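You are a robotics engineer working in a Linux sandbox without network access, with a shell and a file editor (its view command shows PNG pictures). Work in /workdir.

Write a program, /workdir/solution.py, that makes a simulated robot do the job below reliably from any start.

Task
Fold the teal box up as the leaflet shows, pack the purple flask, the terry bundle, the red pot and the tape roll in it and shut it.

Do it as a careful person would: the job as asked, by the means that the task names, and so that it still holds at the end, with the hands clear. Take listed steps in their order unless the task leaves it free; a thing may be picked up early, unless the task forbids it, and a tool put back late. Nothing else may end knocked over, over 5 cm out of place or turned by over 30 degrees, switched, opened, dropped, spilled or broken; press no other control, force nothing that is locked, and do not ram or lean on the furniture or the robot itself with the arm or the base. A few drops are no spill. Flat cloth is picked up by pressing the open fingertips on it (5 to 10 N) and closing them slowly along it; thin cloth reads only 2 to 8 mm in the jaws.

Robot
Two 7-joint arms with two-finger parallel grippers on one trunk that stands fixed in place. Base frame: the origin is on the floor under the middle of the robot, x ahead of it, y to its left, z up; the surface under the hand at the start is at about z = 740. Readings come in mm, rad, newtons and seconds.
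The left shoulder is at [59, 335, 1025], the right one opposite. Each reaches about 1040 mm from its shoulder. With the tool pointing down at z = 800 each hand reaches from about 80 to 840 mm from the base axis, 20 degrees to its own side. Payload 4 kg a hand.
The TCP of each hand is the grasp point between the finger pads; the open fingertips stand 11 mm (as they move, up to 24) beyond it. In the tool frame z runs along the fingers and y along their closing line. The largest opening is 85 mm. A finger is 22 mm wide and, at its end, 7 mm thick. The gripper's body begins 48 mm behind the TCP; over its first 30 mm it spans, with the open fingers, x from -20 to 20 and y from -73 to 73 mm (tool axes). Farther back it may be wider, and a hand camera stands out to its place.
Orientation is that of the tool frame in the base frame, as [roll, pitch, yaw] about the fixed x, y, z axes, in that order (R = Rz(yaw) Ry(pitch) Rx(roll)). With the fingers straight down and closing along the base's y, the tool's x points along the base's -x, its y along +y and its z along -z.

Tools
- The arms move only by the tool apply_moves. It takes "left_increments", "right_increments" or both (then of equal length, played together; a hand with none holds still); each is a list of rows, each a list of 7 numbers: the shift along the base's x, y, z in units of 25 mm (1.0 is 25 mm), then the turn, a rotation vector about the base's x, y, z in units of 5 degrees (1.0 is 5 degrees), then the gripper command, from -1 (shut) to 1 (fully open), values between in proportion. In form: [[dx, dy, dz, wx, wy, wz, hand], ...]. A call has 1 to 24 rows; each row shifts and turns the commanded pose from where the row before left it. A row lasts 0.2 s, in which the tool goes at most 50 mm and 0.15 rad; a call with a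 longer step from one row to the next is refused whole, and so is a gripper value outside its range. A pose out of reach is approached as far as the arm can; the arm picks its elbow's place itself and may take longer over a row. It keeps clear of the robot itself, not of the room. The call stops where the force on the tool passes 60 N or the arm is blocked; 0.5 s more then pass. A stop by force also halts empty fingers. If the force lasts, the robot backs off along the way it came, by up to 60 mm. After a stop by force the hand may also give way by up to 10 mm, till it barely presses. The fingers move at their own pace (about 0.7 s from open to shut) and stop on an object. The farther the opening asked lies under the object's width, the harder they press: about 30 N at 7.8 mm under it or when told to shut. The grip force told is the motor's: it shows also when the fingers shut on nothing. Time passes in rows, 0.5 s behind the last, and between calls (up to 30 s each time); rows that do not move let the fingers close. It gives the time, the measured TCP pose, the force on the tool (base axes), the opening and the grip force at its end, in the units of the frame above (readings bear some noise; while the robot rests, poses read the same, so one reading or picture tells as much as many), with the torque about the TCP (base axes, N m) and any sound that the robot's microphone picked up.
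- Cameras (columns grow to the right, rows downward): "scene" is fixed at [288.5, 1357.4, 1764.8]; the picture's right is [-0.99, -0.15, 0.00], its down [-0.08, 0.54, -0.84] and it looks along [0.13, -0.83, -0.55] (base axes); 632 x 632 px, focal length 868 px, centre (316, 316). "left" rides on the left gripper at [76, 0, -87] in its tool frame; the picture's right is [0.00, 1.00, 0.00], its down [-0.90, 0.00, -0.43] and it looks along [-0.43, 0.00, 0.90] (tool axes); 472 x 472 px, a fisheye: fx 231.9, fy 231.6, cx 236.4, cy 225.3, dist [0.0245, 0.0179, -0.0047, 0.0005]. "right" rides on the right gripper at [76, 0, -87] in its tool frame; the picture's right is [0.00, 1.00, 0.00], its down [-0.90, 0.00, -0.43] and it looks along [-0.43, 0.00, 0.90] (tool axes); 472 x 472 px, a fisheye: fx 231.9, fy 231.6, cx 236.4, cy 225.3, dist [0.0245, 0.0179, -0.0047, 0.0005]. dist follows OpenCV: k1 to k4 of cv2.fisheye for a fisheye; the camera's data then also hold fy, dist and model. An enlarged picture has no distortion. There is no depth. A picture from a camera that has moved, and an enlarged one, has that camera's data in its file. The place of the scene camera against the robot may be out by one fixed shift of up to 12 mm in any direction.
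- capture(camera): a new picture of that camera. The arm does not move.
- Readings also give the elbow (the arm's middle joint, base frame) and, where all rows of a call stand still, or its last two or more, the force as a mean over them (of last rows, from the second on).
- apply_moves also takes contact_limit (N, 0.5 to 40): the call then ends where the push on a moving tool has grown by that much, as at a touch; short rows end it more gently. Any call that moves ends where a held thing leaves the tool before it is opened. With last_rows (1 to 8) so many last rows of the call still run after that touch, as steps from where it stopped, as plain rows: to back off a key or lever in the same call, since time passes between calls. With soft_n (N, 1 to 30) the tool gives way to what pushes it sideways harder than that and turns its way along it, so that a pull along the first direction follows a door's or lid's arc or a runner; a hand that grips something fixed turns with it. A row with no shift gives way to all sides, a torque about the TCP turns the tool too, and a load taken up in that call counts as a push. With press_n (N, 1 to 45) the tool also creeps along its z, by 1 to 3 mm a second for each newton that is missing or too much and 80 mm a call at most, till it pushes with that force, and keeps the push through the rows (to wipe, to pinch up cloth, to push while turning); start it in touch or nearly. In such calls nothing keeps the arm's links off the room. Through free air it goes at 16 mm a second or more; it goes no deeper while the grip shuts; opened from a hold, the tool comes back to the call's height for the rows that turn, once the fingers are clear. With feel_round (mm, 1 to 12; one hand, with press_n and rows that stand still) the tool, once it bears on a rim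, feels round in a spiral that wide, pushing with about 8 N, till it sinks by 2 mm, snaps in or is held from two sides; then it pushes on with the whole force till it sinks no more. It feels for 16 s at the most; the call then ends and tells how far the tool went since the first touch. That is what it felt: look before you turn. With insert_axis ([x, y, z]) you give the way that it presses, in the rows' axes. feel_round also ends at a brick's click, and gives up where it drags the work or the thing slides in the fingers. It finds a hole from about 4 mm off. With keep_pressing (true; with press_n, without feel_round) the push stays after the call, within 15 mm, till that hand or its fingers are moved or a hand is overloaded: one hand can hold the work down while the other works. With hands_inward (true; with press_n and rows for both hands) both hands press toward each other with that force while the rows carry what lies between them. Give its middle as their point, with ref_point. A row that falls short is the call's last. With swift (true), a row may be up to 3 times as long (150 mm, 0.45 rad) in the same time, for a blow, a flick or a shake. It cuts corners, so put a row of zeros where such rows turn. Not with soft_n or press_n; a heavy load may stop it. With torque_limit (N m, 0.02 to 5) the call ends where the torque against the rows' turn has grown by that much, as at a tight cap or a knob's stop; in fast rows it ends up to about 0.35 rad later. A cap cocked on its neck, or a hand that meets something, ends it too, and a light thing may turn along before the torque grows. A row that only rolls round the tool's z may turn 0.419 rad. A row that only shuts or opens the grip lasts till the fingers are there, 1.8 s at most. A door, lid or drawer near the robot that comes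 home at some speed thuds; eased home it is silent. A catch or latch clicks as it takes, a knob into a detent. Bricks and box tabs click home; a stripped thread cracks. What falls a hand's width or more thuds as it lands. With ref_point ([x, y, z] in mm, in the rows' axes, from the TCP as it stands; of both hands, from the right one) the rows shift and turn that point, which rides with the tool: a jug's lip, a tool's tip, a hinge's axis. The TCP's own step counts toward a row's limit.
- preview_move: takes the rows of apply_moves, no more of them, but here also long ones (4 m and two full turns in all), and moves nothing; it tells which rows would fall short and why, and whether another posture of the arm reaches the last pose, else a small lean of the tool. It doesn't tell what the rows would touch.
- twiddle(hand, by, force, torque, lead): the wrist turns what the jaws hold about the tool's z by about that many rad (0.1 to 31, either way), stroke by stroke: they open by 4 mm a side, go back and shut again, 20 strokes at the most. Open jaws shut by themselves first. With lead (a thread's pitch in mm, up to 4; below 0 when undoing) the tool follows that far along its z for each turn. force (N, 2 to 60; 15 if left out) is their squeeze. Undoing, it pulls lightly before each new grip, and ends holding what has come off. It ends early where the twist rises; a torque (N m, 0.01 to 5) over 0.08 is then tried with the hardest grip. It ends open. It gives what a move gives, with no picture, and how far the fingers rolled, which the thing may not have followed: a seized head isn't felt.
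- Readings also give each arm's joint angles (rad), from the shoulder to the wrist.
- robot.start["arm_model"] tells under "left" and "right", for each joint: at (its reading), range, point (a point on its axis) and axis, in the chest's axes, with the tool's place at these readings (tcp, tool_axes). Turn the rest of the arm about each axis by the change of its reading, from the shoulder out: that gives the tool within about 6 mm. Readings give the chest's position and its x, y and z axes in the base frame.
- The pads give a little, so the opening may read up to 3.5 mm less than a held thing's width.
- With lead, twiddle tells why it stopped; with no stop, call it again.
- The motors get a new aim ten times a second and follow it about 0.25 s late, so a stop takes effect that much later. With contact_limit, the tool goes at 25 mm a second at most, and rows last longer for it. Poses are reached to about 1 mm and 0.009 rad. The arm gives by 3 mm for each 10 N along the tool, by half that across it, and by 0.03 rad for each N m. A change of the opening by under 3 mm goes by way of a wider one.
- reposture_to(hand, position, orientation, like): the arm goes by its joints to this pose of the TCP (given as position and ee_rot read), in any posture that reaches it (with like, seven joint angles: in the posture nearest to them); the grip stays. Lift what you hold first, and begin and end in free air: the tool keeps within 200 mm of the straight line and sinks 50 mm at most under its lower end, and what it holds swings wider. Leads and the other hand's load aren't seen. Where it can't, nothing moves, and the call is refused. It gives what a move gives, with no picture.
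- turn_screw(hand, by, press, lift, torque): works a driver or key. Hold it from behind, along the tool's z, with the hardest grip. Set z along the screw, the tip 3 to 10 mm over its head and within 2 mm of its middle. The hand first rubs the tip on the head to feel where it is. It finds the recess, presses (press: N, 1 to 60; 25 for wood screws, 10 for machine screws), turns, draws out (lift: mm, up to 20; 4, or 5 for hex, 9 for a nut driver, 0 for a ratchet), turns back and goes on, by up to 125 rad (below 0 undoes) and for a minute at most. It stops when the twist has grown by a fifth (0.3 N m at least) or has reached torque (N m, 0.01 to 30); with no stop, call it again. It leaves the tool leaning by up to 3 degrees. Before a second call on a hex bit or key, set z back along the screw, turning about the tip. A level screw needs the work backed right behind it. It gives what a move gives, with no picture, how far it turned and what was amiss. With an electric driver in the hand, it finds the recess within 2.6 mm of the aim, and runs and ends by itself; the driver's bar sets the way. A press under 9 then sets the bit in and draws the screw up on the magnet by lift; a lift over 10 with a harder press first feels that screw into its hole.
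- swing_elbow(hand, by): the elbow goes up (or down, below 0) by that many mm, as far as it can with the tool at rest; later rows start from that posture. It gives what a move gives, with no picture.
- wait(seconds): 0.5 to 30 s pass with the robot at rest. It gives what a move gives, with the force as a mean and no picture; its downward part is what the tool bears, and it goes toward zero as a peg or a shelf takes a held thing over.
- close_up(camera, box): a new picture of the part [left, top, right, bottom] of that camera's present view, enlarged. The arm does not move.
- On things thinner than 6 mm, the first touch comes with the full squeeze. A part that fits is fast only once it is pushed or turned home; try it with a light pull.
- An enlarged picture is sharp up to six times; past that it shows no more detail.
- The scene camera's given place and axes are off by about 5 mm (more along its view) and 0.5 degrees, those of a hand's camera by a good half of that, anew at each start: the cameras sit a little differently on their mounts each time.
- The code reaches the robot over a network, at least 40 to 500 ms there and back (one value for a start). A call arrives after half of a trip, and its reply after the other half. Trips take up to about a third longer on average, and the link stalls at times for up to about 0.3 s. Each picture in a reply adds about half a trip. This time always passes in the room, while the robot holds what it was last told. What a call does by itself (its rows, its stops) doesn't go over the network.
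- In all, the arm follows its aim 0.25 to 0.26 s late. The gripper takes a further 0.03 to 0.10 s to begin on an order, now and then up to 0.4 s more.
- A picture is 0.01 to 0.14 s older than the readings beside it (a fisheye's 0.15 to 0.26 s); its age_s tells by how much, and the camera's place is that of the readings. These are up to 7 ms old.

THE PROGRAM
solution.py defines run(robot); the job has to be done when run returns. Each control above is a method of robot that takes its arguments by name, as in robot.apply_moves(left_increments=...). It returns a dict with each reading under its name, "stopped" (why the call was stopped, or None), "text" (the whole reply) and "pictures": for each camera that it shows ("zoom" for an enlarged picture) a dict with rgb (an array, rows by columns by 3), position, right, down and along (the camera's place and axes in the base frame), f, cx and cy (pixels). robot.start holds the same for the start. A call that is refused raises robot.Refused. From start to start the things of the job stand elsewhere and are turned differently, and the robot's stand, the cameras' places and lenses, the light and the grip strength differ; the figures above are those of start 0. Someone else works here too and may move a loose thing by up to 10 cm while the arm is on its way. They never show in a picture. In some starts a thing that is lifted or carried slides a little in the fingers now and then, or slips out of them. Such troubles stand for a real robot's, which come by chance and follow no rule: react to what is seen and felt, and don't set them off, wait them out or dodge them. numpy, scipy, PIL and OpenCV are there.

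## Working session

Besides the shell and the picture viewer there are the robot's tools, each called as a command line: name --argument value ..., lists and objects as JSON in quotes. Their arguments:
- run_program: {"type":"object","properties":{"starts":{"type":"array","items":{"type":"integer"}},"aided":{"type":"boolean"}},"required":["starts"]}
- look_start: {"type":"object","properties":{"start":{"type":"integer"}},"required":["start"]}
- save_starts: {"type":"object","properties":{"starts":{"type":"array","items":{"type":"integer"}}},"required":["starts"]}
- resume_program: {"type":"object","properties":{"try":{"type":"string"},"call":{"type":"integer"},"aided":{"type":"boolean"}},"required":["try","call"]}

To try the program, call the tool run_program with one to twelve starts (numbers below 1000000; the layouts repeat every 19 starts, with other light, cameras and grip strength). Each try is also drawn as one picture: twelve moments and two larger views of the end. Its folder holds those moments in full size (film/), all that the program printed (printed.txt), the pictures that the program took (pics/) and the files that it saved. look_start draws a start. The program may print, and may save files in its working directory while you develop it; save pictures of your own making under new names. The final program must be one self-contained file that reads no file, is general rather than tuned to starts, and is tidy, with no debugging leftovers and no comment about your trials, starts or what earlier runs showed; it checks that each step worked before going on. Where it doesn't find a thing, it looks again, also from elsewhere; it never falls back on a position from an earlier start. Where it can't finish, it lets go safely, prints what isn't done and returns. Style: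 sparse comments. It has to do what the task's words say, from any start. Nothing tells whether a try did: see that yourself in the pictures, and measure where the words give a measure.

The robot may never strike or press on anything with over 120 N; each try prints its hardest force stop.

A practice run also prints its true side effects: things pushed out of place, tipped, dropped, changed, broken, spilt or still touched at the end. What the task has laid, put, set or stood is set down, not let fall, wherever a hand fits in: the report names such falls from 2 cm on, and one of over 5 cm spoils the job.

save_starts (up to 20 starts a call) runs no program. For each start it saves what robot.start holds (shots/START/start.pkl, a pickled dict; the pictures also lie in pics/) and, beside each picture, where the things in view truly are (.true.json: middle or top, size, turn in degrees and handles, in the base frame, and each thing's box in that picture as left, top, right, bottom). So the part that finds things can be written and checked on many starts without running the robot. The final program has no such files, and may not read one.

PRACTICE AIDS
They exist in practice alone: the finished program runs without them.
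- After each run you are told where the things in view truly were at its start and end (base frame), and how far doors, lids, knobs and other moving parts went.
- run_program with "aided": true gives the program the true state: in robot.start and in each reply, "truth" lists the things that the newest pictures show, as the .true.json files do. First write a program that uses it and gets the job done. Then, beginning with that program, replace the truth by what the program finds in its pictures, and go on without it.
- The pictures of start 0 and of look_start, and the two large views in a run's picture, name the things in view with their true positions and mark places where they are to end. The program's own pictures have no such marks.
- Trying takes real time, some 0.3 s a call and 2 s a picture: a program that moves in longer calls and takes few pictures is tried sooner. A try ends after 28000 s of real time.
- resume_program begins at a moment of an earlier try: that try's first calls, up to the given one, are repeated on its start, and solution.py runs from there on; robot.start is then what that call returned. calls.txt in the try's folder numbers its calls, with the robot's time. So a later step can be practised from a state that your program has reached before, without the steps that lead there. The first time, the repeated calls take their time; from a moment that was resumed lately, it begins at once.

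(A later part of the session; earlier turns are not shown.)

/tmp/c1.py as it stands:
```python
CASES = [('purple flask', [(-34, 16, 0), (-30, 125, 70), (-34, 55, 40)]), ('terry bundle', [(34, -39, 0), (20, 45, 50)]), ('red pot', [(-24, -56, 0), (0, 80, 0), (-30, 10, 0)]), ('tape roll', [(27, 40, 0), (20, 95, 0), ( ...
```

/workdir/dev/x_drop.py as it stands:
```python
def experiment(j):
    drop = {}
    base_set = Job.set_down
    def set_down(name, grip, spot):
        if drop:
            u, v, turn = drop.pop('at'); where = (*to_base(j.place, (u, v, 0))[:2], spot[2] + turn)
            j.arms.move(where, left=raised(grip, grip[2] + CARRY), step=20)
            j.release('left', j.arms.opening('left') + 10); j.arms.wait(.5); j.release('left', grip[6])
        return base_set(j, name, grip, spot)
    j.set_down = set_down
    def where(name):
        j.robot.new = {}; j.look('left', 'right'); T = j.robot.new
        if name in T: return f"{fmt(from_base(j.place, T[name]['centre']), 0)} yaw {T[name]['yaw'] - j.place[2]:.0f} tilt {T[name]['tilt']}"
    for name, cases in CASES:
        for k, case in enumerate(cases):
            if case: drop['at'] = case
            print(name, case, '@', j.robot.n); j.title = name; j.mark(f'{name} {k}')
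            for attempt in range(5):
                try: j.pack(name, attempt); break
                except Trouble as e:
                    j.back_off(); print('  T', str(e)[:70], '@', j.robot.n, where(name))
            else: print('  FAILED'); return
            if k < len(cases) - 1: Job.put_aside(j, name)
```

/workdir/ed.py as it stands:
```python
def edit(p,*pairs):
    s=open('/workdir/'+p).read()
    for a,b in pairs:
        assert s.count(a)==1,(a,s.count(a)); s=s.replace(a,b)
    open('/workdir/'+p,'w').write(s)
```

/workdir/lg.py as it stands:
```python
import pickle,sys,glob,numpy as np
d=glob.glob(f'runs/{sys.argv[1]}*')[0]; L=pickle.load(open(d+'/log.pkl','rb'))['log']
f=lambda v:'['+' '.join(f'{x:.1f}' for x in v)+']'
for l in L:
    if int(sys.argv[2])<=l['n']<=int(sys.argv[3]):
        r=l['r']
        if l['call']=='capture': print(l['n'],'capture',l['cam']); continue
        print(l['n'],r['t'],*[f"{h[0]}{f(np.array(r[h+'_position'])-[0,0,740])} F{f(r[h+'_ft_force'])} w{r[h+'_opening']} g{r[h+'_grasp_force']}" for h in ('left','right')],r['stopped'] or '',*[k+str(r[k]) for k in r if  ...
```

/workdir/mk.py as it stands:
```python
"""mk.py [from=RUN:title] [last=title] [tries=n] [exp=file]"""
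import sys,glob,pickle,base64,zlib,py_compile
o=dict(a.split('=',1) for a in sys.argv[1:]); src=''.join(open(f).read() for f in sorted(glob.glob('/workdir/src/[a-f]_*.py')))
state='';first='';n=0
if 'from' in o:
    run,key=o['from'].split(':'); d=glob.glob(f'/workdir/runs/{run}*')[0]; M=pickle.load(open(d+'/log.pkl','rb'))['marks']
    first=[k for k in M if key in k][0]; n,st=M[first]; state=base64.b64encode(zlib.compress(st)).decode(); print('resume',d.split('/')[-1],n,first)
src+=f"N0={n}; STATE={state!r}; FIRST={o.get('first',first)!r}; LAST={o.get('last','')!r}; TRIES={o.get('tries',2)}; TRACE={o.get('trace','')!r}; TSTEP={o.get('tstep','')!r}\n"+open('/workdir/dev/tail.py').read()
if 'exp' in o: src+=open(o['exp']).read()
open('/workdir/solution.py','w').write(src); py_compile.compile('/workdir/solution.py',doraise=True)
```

resume_program --try "051_start14" --call 250 --aided true

```text
start 14: the program crashed; ended at 584 s after 0 calls; force stops 0; side effects: kit box front is still touched; kit box inner is still touched; picture: runs/054_start14/film.png
truly, at the start (base frame, mm): teal box middle [516.0, -210.0, 741.0], turned 162.0 degrees; purple flask middle [435.0, 125.0, 753.0], turned 70.0 degrees; teal box inside top [515.0, -212.0, 743.0], turned 162.0 degrees; terry bundle middle [527.0, 107.0, 754.0], turned 5.0 degrees; red pot middle [620.0, 85.0, 752.0], turned -69.0 degrees; tape roll middle [553.0, 259.0, 749.0], turned 80.0 degrees; teal box front wall middle [550.0, -101.0, 741.0], turned to -0.0 degrees (shut 90.0, open 0.0); teal box wall top middle [559.0, -73.0, 741.0], turned to -0.0 degrees (shut 90.0, open 0.0); teal box right side middle [411.0, -177.0, 741.0], turned to 0.0 degrees (shut 90.0, open 0.0);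 teal box right front ear middle [446.0, -68.0, 741.0], turned to -0.0 degrees (shut 90.0, open 0.0); teal box left side middle [620.0, -243.0, 741.0], turned to 0.0 degrees (shut 90.0, open 0.0); teal box inner wall middle [568.0, -46.0, 741.0], turned to -0.0 degrees (shut 90.0, open 0.0); teal box left front ear middle [655.0, -134.0, 741.0], turned to -0.0 degrees (shut 90.0, open 0.0); teal box back wall middle [481.0, -320.0, 741.0], turned to -0.0 degrees (shut 90.0, open 0.0); teal box right back ear middle [377.0, -286.0, 741.0], turned to 0.0 degrees (shut 90.0, open 0.0); teal box left back ear middle [586.0, -352.0, 741.0], turned to 0.0 degrees (shut 90.0, open 0.0)
truly, at the end (base frame, mm): teal box middle [410.0, -92.0, 742.0], turned 176.0 degrees; purple flask middle [435.0, 125.0, 753.0], turned 70.0 degrees; teal box inside top [410.0, -94.0, 744.0], turned 176.0 degrees; terry bundle middle [527.0, 107.0, 754.0], turned 5.0 degrees; red pot middle [620.0, 85.0, 752.0], turned -69.0 degrees; tape roll middle [553.0, 259.0, 749.0], turned 80.0 degrees; teal box wall top middle [416.0, -7.0, 794.0], turned to 79.6 degrees (shut 90.0, open 0.0); teal box inner wall middle [415.0, -10.0, 769.0], turned to 100.8 degrees (shut 90.0, open 0.0); teal box front wall middle [416.0, -3.0, 768.0], turned to 89.7 degrees (shut 90.0, open 0.0); teal box left front ear middle [471.0, -11.0, 769.0], turned to 89.6 degrees (shut 90.0, open 0.0); teal box right front ear middle [361.0, -3.0, 769.0], turned to 89.6 degrees (shut 90.0, open 0.0); teal box left side middle [494.0, -98.0, 768.0], turned to 88.8 degrees (shut 90.0, open 0.0); teal box right side middle [325.0, -87.0, 768.0], turned to 88.8 degrees (shut 90.0, open 0.0); teal box lid flap middle [390.0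, -375.0, 866.0], turned to 59.0 degrees (shut 90.0, open 0.0); teal box left back ear middle [460.0, -182.0, 768.0], turned to 89.5 degrees (shut 90.0, open 0.0); teal box right back ear middle [348.0, -174.0, 768.0], turned to 90.6 degrees (shut 90.0, open 0.0)
truly, parts that move: teal box front wall turns from 90 (shut) to 0 (open) degrees: -0 at the start, -0 to 90.8 on the way, 89.7 at the end; teal box wall top turns from 90 (shut) to 0 (open) degrees: -0 at the start, -0.1 to 97.5 on the way, 79.6 at the end; teal box right side turns from 90 (shut) to 0 (open) degrees: 0 at the start, 0 to 144.3 on the way, 88.8 at the end; teal box right front ear turns from 90 (shut) to 0 (open) degrees: -0 at the start, -22.8 to 166.4 on the way, 89.6 at the end; teal box left side turns from 90 (shut) to 0 (open) degrees: 0 at the start, 0 to 144.3 on the way, 88.8 at the end; teal box inner wall turns from 90 (shut) to 0 (open) degrees: -0 at the start, -0 to 107.4 on the way, 100.8 at the end; teal box left front ear turns from 90 (shut) to 0 (open) degrees: -0 at the start, -22.6 to 164.5 on the way, 89.6 at the end; teal box back wall turns from 90 (shut) to 0 (open) degrees: -0 at the start, -0.2 to 31.7 on the way, 31.6 at the end
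purple flask (-34, 16, 0) @ 250
Traceback (most recent call last):
  File "solution.py", line 1478, in run
    if 'experiment' in globals(): return experiment(job)
                                         ~~~~~~~~~~^^^^^
  File "solution.py", line 1511, in experiment
    print(name, case, '@', j.robot.n); j.title = name; j.mark(f'{name} {k}')
                                                       ~~~~~~^^^^^^^^^^^^^^^
  File "solution.py", line 1463, in mark
    MARKS[title] = (s.robot.n, pickle.dumps(s.state()))
                               ~~~~~~~~~~~~^^^^^^^^^^^
AttributeError: Can't get local object 'experiment.<locals>.set_down'
Traceback (most recent call last):
  File "solution.py", line 1492, in run
    finally: job.mark('end'); print('end', robot.n, robot.t)
             ~~~~~~~~^^^^^^^
  File "solution.py", line 1463, in mark
    MARKS[title] = (s.robot.n, pickle.dumps(s.state()))
                               ~~~~~~~~~~~~^^^^^^^^^^^
AttributeError: Can't get local object 'experiment.<locals>.set_down'
```

```bash
cd /workdir && python3 - <<'E'
from ed import edit
edit('dev/x_drop.py',("def set_down(name, grip, spot):","def set_down(j, name, grip, spot):"),("j.set_down = set_down","Dev.set_down = set_down"),("else: print('  FAILED'); return","else: print('  FAILED'); break"))
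E
cat /tmp/c1.py dev/x_drop.py > /tmp/x.py; python3 mk.py from='051_start14:purple' exp=/tmp/x.py
```

```text
resume 051_start14 250 pack the purple flask
```

resume_program --try "051_start14" --call 250 --aided true

```text
start 14: the program ran to its end; ended at 1693 s after 710 calls; force stops 0; side effects: kit bands was dropped, not set down; purple flask was let fall 2 cm into its place; red pot was let fall 7 cm into its place; picture: runs/055_start14/film.png
truly, at the start (base frame, mm): teal box middle [516.0, -210.0, 741.0], turned 162.0 degrees; purple flask middle [435.0, 125.0, 753.0], turned 70.0 degrees; teal box inside top [515.0, -212.0, 743.0], turned 162.0 degrees; terry bundle middle [527.0, 107.0, 754.0], turned 5.0 degrees; red pot middle [620.0, 85.0, 752.0], turned -69.0 degrees; tape roll middle [553.0, 259.0, 749.0], turned 80.0 degrees; teal box front wall middle [550.0, -101.0, 741.0], turned to -0.0 degrees (shut 90.0, open 0.0); teal box wall top middle [559.0, -73.0, 741.0], turned to -0.0 degrees (shut 90.0, open 0.0); teal box right side middle [411.0, -177.0, 741.0], turned to 0.0 degrees (shut 90.0, open 0.0); teal box right front ear middle [446.0, -68.0, 741.0], turned to -0.0 degrees (shut 90.0, open 0.0); teal box left side middle [620.0, -243.0, 741.0], turned to 0.0 degrees (shut 90.0, open 0.0); teal box inner wall middle [568.0, -46.0, 741.0], turned to -0.0 degrees (shut 90.0, open 0.0); teal box left front ear middle [655.0, -134.0, 741.0], turned to -0.0 degrees (shut 90.0, open 0.0); teal box back wall middle [481.0, -320.0, 741.0], turned to -0.0 degrees (shut 90.0, open 0.0); teal box right back ear middle [377.0, -286.0, 741.0], turned to 0.0 degrees (shut 90.0, open 0.0); teal box left back ear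 middle [586.0, -352.0, 741.0], turned to 0.0 degrees (shut 90.0, open 0.0)
truly, at the end (base frame, mm): teal box middle [472.0, -43.0, 741.0], turned 114.0 degrees; purple flask middle [417.0, -104.0, 761.0], turned 118.0 degrees; teal box inside top [470.0, -44.0, 743.0], turned 114.0 degrees; terry bundle middle [510.0, -42.0, 757.0], turned -120.0 degrees; red pot middle [437.0, -11.0, 755.0], turned -19.0 degrees; tape roll middle [508.0, -46.0, 780.0], turned 77.0 degrees; teal box wall top middle [550.0, -8.0, 793.0], turned to 79.5 degrees (shut 90.0, open 0.0); teal box inner wall middle [546.0, -9.0, 769.0], turned to 99.6 degrees (shut 90.0, open 0.0); teal box front wall middle [553.0, -7.0, 767.0], turned to 89.5 degrees (shut 90.0, open 0.0); teal box left front ear middle [573.0, -58.0, 767.0], turned to 89.6 degrees (shut 90.0, open 0.0); teal box left side middle [506.0, -120.0, 767.0], turned to 89.2 degrees (shut 90.0, open 0.0); teal box right side middle [437.0, 34.0, 767.0], turned to 88.7 degrees (shut 90.0, open 0.0); teal box left back ear middle [414.0, -131.0, 767.0], turned to 83.9 degrees (shut 90.0, open 0.0); teal box right back ear middle [370.0, -28.0, 768.0], turned to 90.0 degrees (shut 90.0, open 0.0); teal box back wall middle [369.0, -90.0, 751.0], turned to 22.6 degrees (shut 90.0, open 0.0); teal box left lid wing middle [313.0, -205.0, 810.0], turned to 84.9 degrees (shut 90.0, open 0.0)
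truly, parts that move: teal box front wall turns from 90 (shut) to 0 (open) degrees: -0 at the start, -0 to 89.7 on the way, 89.5 at the end; teal box wall top turns from 90 (shut) to 0 (open) degrees: -0 at the start, -0 to 79.6 on the way, 79.5 at the end; teal box right side turns from 90 (shut) to 0 (open) degrees: 0 at the start, 0 to 88.8 on the way, 88.7 at the end; teal box right front ear turns from 90 (shut) to 0 (open) degrees: -0 at the start, -0 to 89.7 on the way, 89.7 at the end; teal box left side turns from 90 (shut) to 0 (open) degrees: 0 at the start, 0 to 90.3 on the way, 89.2 at the end; teal box inner wall turns from 90 (shut) to 0 (open) degrees: -0 at the start, -0 to 100.8 on the way, 99.6 at the end; teal box left front ear turns from 90 (shut) to 0 (open) degrees: -0 at the start, -0 to 89.6 on the way, 89.6 at the end; teal box back wall turns from 90 (shut) to 0 (open) degrees: -0 at the start, -0 to 28.3 on the way, 22.6 at the end
tray 3
purple flask (-30, 125, 70) @ 350
  T the purple flask has slipped out of the fingers @ 366 [-39 128 13] yaw 161 tilt 0
   drag [-58 -49 -0] got [-56 -50 -0] at [460 -162 -4]
   in purpl[-30 26 16] astray 3
purple flask (-34, 55, 40) @ 415
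  T the purple flask has slipped out of the fingers @ 431 [-46 54 42] yaw 146 tilt 58
   aside purple flask
  T the fingers met something beside the purple flask @ 450 [-45 55 42] yaw 146 tilt 58
   @457 ERR[0.5 -1.6 -0.0] tilt0
   aside purple flask
  T the fingers met something beside the purple flask @ 472 [-42 48 21] yaw 139 tilt 90
   @479 ERR[0.9 -2.2 -0.0] tilt0
   aside purple flask
  T something is in the way of the purple flask @ 503 [-44 57 21] yaw 128 tilt 90
   @511 back=24 e+-=81
   aside purple flask
  T something is in the way of the purple flask @ 532 [24 -71 21] yaw 177 tilt 90
  FAILED
terry bundle (34, -39, 0) @ 535
  T the terry bundle has slipped out of the fingers @ 551 [34 -34 38] yaw -93 tilt 36
   @558 back=22
   @574 e+-=86 lid=-2
   in purpl[27 -72 21] terry[35 -28 36] astray 3
terry bundle (20, 45, 50) @ 587
  T the terry bundle has slipped out of the fingers @ 603 [7 41 25] yaw -29 tilt 42
  T something is in the way of the terry bundle @ 632 [5 39 17] yaw -28 tilt 0
  T something is in the way of the terry bundle @ 658 [7 38 17] yaw -29 tilt 0
   LEFT 673
  T the terry bundle has slipped out of the fingers @ 677 [7 37 17] yaw -29 tilt 0
  T something is in the way of the terry bundle @ 703 [7 34 17] yaw -30 tilt 0
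  FAILED
red pot (-24, -56, 0) @ 706
  T the red pot has slipped out of the fingers @ 722 [-42 -15 15] yaw 40 tilt 180
  T something is in the way of the red pot @ 748 [-41 -17 15] yaw 40 tilt 180
   @755 ERR[-0.7 -2.0 -0.3] tilt0
  T something is in the way of the red pot @ 774 [-43 -15 15] yaw 35 tilt 180
   @781 ERR[-0.5 -2.0 -0.1] tilt0
  T something is in the way of the red pot @ 800 [-44 -16 15] yaw 46 tilt 180
   @807 ERR[-0.8 -2.0 0.0] tilt0
  T something is in the way of the red pot @ 826 [-45 -16 15] yaw 46 tilt 180
  FAILED
tape roll (27, 40, 0) @ 829
  T the tape roll has slipped out of the fingers @ 845 [28 39 40] yaw 145 tilt 0
  T something is in the way of the tape roll @ 874 [18 31 40] yaw 142 tilt 0
  T the fingers met something beside the tape roll @ 893 [18 32 40] yaw 142 tilt 0
  T something is in the way of the tape roll @ 925 [14 30 40] yaw 142 tilt 0
  T something is in the way of the tape roll @ 957 [16 32 40] yaw 143 tilt 0
  FAILED
end 960 1692.7
```

```bash
cd /workdir && cat runs/055_start14/printed.txt | head -12; python3 lg.py 055_start14 484 535 | grep -v capture | sed 's/ r\[.*g[0-9.]* / /' | cut -c1-150
```

```text
purple flask (-34, 16, 0) @ 250
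  T the purple flask has slipped out of the fingers @ 269 [-32 24 16] yaw 88 tilt 0
   @276 w+=85
   @287 w-=85
   drag [109 -17 0] got [109 -19 -0] at [518 -112 -4]
   aside purple flask
  T the purple flask has slipped out of the fingers @ 314 [-127 381 13] yaw 88 tilt 0
   @337 back=28
   in purpl[-35 21 16] astray 3
purple flask (-30, 125, 70) @ 350
  T the purple flask has slipped out of the fingers @ 366 [-39 128 13] yaw 161 tilt 0
   drag [-58 -49 -0] got [-56 -50 -0] at [460 -162 -4]
484 954.0 l[418.4 -110.2 95.4] F[-0.5 -0.8 0.0] w48.5 g0.1 
485 955.2 l[418.6 -110.2 95.9] F[-0.4 0.7 0.2] w48.5 g0.1 
487 956.8 l[417.8 -108.4 78.2] F[0.3 -0.2 0.6] w48.5 g0.1 
488 959.4 l[417.4 -109.2 29.4] F[0.2 0.5 0.9] w48.5 g0.1 
489 961.5 l[418.9 -109.8 32.3] F[0.2 -0.1 -0.6] w26.0 g26.2 
490 963.7 l[418.5 -109.6 104.8] F[0.5 1.2 -0.3] w26.0 g22.9 
491 968.2 l[424.8 263.9 105.9] F[1.0 0.3 -0.2] w26.0 g22.6 
492 969.3 l[425.2 261.1 88.1] F[-0.9 -2.5 14.3] w26.0 g23.1 
493 970.5 l[425.1 261.8 88.0] F[-0.1 -0.5 0.9] w26.0 g23.2 as the tool got
494 971.8 l[422.6 265.8 103.8] F[0.2 0.6 -1.2] w26.0 g23.5 
495 977.2 l[417.9 -106.8 105.3] F[0.2 0.0 0.0] w26.0 g23.0 
496 978.3 l[417.2 -107.6 85.0] F[0.0 -0.3 -0.5] w26.0 g22.7 
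497 979.8 l[417.2 -107.5 75.7] F[-0.4 0.5 0.4] w26.0 g23.0 as the tool got
498 981.0 l[418.9 -109.2 106.4] F[0.2 -0.8 0.0] w26.0 g23.4 
499 983.3 l[419.5 -108.8 75.9] F[-0.1 0.9 1.4] w26.0 g23.0 as the tool got
500 984.6 l[419.7 -108.9 75.4] F[0.3 0.3 1.8] w35.1 g0.1 
501 986.9 l[419.6 -108.8 131.0] F[0.7 0.3 0.9] w35.1 g0.0 
502 988.2 l[418.2 -108.5 128.5] F[0.1 -0.1 0.6] w49.2 g0.0 
503 989.4 l[418.2 -108.5 128.5] F[-0.7 -0.5 0.0] w49.2 g0.0 
504 990.6 l[418.2 -108.5 128.5] F[-0.3 -0.3 -0.4] w49.2 g0.0 
507 993.6 l[459.0 71.0 183.9] F[-0.4 0.3 0.4] w0.0 g28.0 
508 994.8 l[459.1 70.5 183.9] F[-0.1 -0.1 0.1] w0.0 g28.0 
511 996.7 l[459.2 70.5 183.9] F[-0.1 -1.1 -0.2] w0.0 g27.8 
512 999.6 l[459.1 70.7 183.8] F[-0.5 -0.2 -0.7] w0.0 g27.9 
513 1002.1 l[419.7 -109.0 93.1] F[-0.1 -0.1 -0.2] w60.7 g0.1 
514 1003.4 l[419.3 -108.9 93.3] F[0.0 -0.1 -0.6] w60.4 g0.0 
516 1005.0 l[419.7 -101.1 77.1] F[0.6 0.0 -0.8] w60.8 g0.0 
517 1008.3 l[419.9 -100.8 32.3] F[-1.1 -0.2 -0.1] w60.2 g0.1 
518 1009.8 l[421.7 -100.1 39.9] F[0.8 0.3 4.0] w31.5 g35.7 
519 1011.5 l[419.9 -99.9 109.8] F[0.9 1.0 -0.4] w28.7 g26.4 
520 1016.0 l[417.6 274.3 108.0] F[0.5 0.6 -2.6] w28.7 g27.0 
521 1017.1 l[418.8 274.4 82.1] F[0.1 0.2 -1.8] w28.7 g26.7 
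522 1018.8 l[419.5 274.4 68.8] F[0.1 0.7 0.0] w28.7 g27.4 as the tool got
523 1020.1 l[417.0 274.5 109.0] F[0.4 -0.2 -0.9] w28.7 g27.2 
524 1024.7 l[418.6 -99.2 107.6] F[0.1 -0.1 -1.5] w28.7 g27.0 
525 1025.8 l[419.7 -98.5 84.1] F[0.5 -0.4 -1.1] w28.7 g27.4 
526 1028.1 l[420.2 -98.8 55.0] F[0.4 0.9 0.6] w28.7 g27.4 as the tool got
527 1029.7 l[418.4 -99.0 108.8] F[-0.3 -0.2 -2.0] w28.7 g27.1 
528 1033.0 l[417.3 -99.9 57.1] F[-0.2 0.4 0.8] w28.7 g27.5 as the tool got
529 1034.3 l[417.7 -99.8 54.7] F[-0.1 0.3 -0.5] w38.2 g0.1 
530 1036.0 l[417.4 -99.1 131.2] F[-0.3 0.6 -1.1] w38.2 g0.1 
531 1037.3 l[417.4 -99.2 128.5] F[-0.3 0.7 -0.3] w52.2 g0.1 
532 1038.5 l[417.4 -99.2 128.5] F[0.1 0.0 0.1] w52.2 g0.0 
533 1039.7 l[417.4 -99.2 128.5] F[0.0 0.7 -0.1] w52.2 g0.0 
```

View /workdir/runs/055_start14/film.png

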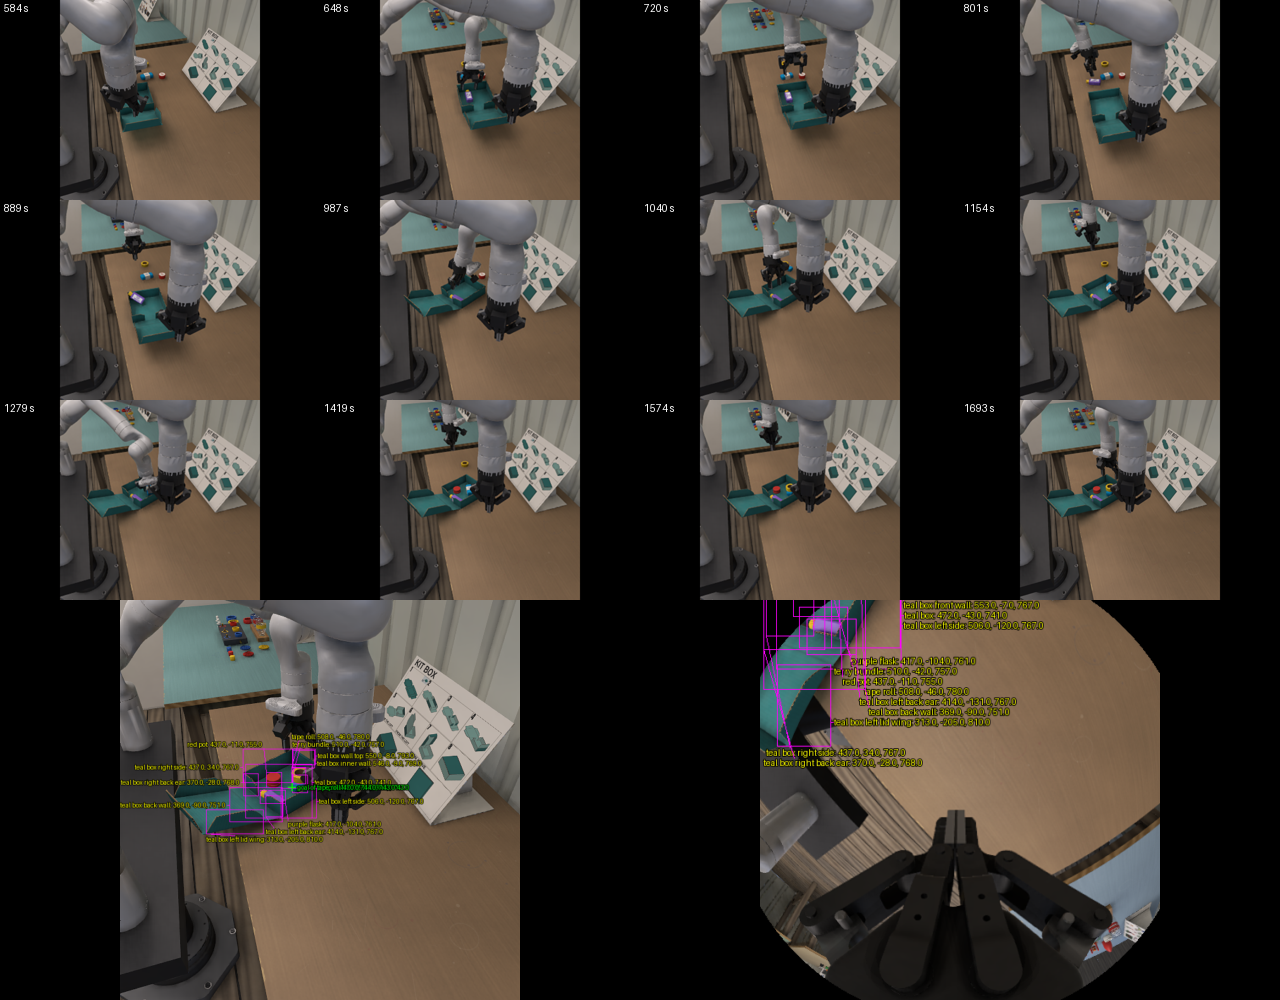

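```bash
cd /workdir && python3 lg.py 055_start14 294 314 | grep -v capture | sed 's/ r\[.*g[0-9.]* / /' | cut -c1-170; echo; python3 lg.py 055_start14 255 264 | grep -v capture | sed 's/ r\[.*g[0-9.]* / /' | cut -c1-170; sed -n 338,356p runs/052_start195/calls.txt | tr '\n' ';'; grep -l "slipped" runs/*/printed.txt
```

```text
295 654.6 l[489.1 -91.9 77.8] F[0.6 -0.8 1.0] w59.8 g0.1 
296 657.2 l[488.3 -91.6 29.8] F[-0.1 -0.7 0.0] w59.8 g0.1 
297 658.7 l[489.3 -92.1 34.8] F[0.7 0.5 1.0] w38.1 g37.5 
298 660.4 l[489.4 -91.9 107.5] F[-0.4 0.6 -1.0] w38.1 g37.8 
299 665.0 l[420.6 269.8 106.6] F[-0.4 -0.5 -0.9] w38.1 g38.1 
300 666.2 l[421.0 270.8 81.3] F[0.2 0.0 -0.9] w38.1 g38.3 
301 669.3 l[421.0 271.2 31.8] F[-0.4 0.0 1.3] w38.1 g37.6 as the tool got
302 670.6 l[420.8 271.4 29.1] F[-0.6 0.0 -0.9] w47.6 g0.0 
303 672.7 l[421.4 270.3 132.6] F[0.5 0.1 0.6] w47.6 g0.1 
304 673.8 l[421.3 270.2 132.2] F[0.1 0.5 0.2] w47.6 g0.1 
305 675.4 l[417.9 269.8 93.9] F[0.0 -0.6 -1.2] w60.3 g0.2 
306 676.5 l[417.9 269.9 94.4] F[0.0 -0.6 -0.6] w60.3 g0.1 
308 678.3 l[417.6 270.3 56.9] F[0.0 -0.7 0.1] w60.3 g0.0 
309 680.3 l[417.8 269.9 23.6] F[-0.4 0.0 -0.5] w60.3 g0.1 
310 681.8 l[418.7 269.6 28.5] F[0.0 0.8 -0.6] w36.1 g37.9 
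311 683.6 l[418.7 270.5 102.0] F[0.3 1.4 0.8] w20.9 g0.7 
312 685.1 l[419.6 270.4 100.2] F[-0.6 -0.2 -0.1] w44.5 g0.1 
313 686.2 l[420.4 269.8 152.9] F[-0.3 0.3 -0.2] w44.5 g0.1 
314 687.4 l[420.4 269.8 152.8] F[0.2 0.5 -0.9] w44.5 g0.1 

255 593.8 l[432.0 118.5 96.3] F[-0.1 0.5 0.1] w43.2 g0.1 
256 595.0 l[432.1 118.5 96.8] F[0.1 -0.7 0.5] w43.2 g0.0 
258 596.7 l[430.7 115.7 60.1] F[0.7 0.0 0.4] w43.2 g0.2 
259 598.8 l[431.2 116.0 25.5] F[-0.3 0.8 -0.7] w43.2 g0.0 
260 600.3 l[431.3 116.2 27.1] F[1.2 -0.3 -0.3] w36.2 g37.7 
261 602.0 l[431.1 115.9 100.2] F[0.4 0.1 -1.1] w36.2 g37.4 
262 604.7 l[378.4 -74.7 100.5] F[0.4 0.6 -1.3] w36.2 g38.2 
263 606.0 l[379.4 -75.4 97.6] F[-0.6 0.5 -0.8] w45.9 g0.1 
264 607.2 l[379.4 -75.5 97.7] F[0.5 0.0 0.1] w45.9 g0.1 
338 703.7 s capture;339 705.9 s apply_moves;340 707.0 s wait;341 707.1 s capture;342 708.3 s apply_moves;343 710.1 s apply_moves;344 711.5 s apply_moves;345 713.1 s apply_moves;346 714.3 s apply_moves;347 715.3 s apply_moves;348 716.4 s wait;349 719.5 s apply_moves;350 720.5 s wait;351 720.7 s capture;352 720.9 s capture;353 722.5 s apply_moves;354 723.6 s wait;355 723.8 s capture;356 725.9 s apply_moves;runs/051_start25/printed.txt
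runs/052_start195/printed.txt
runs/055_start14/printed.txt
```

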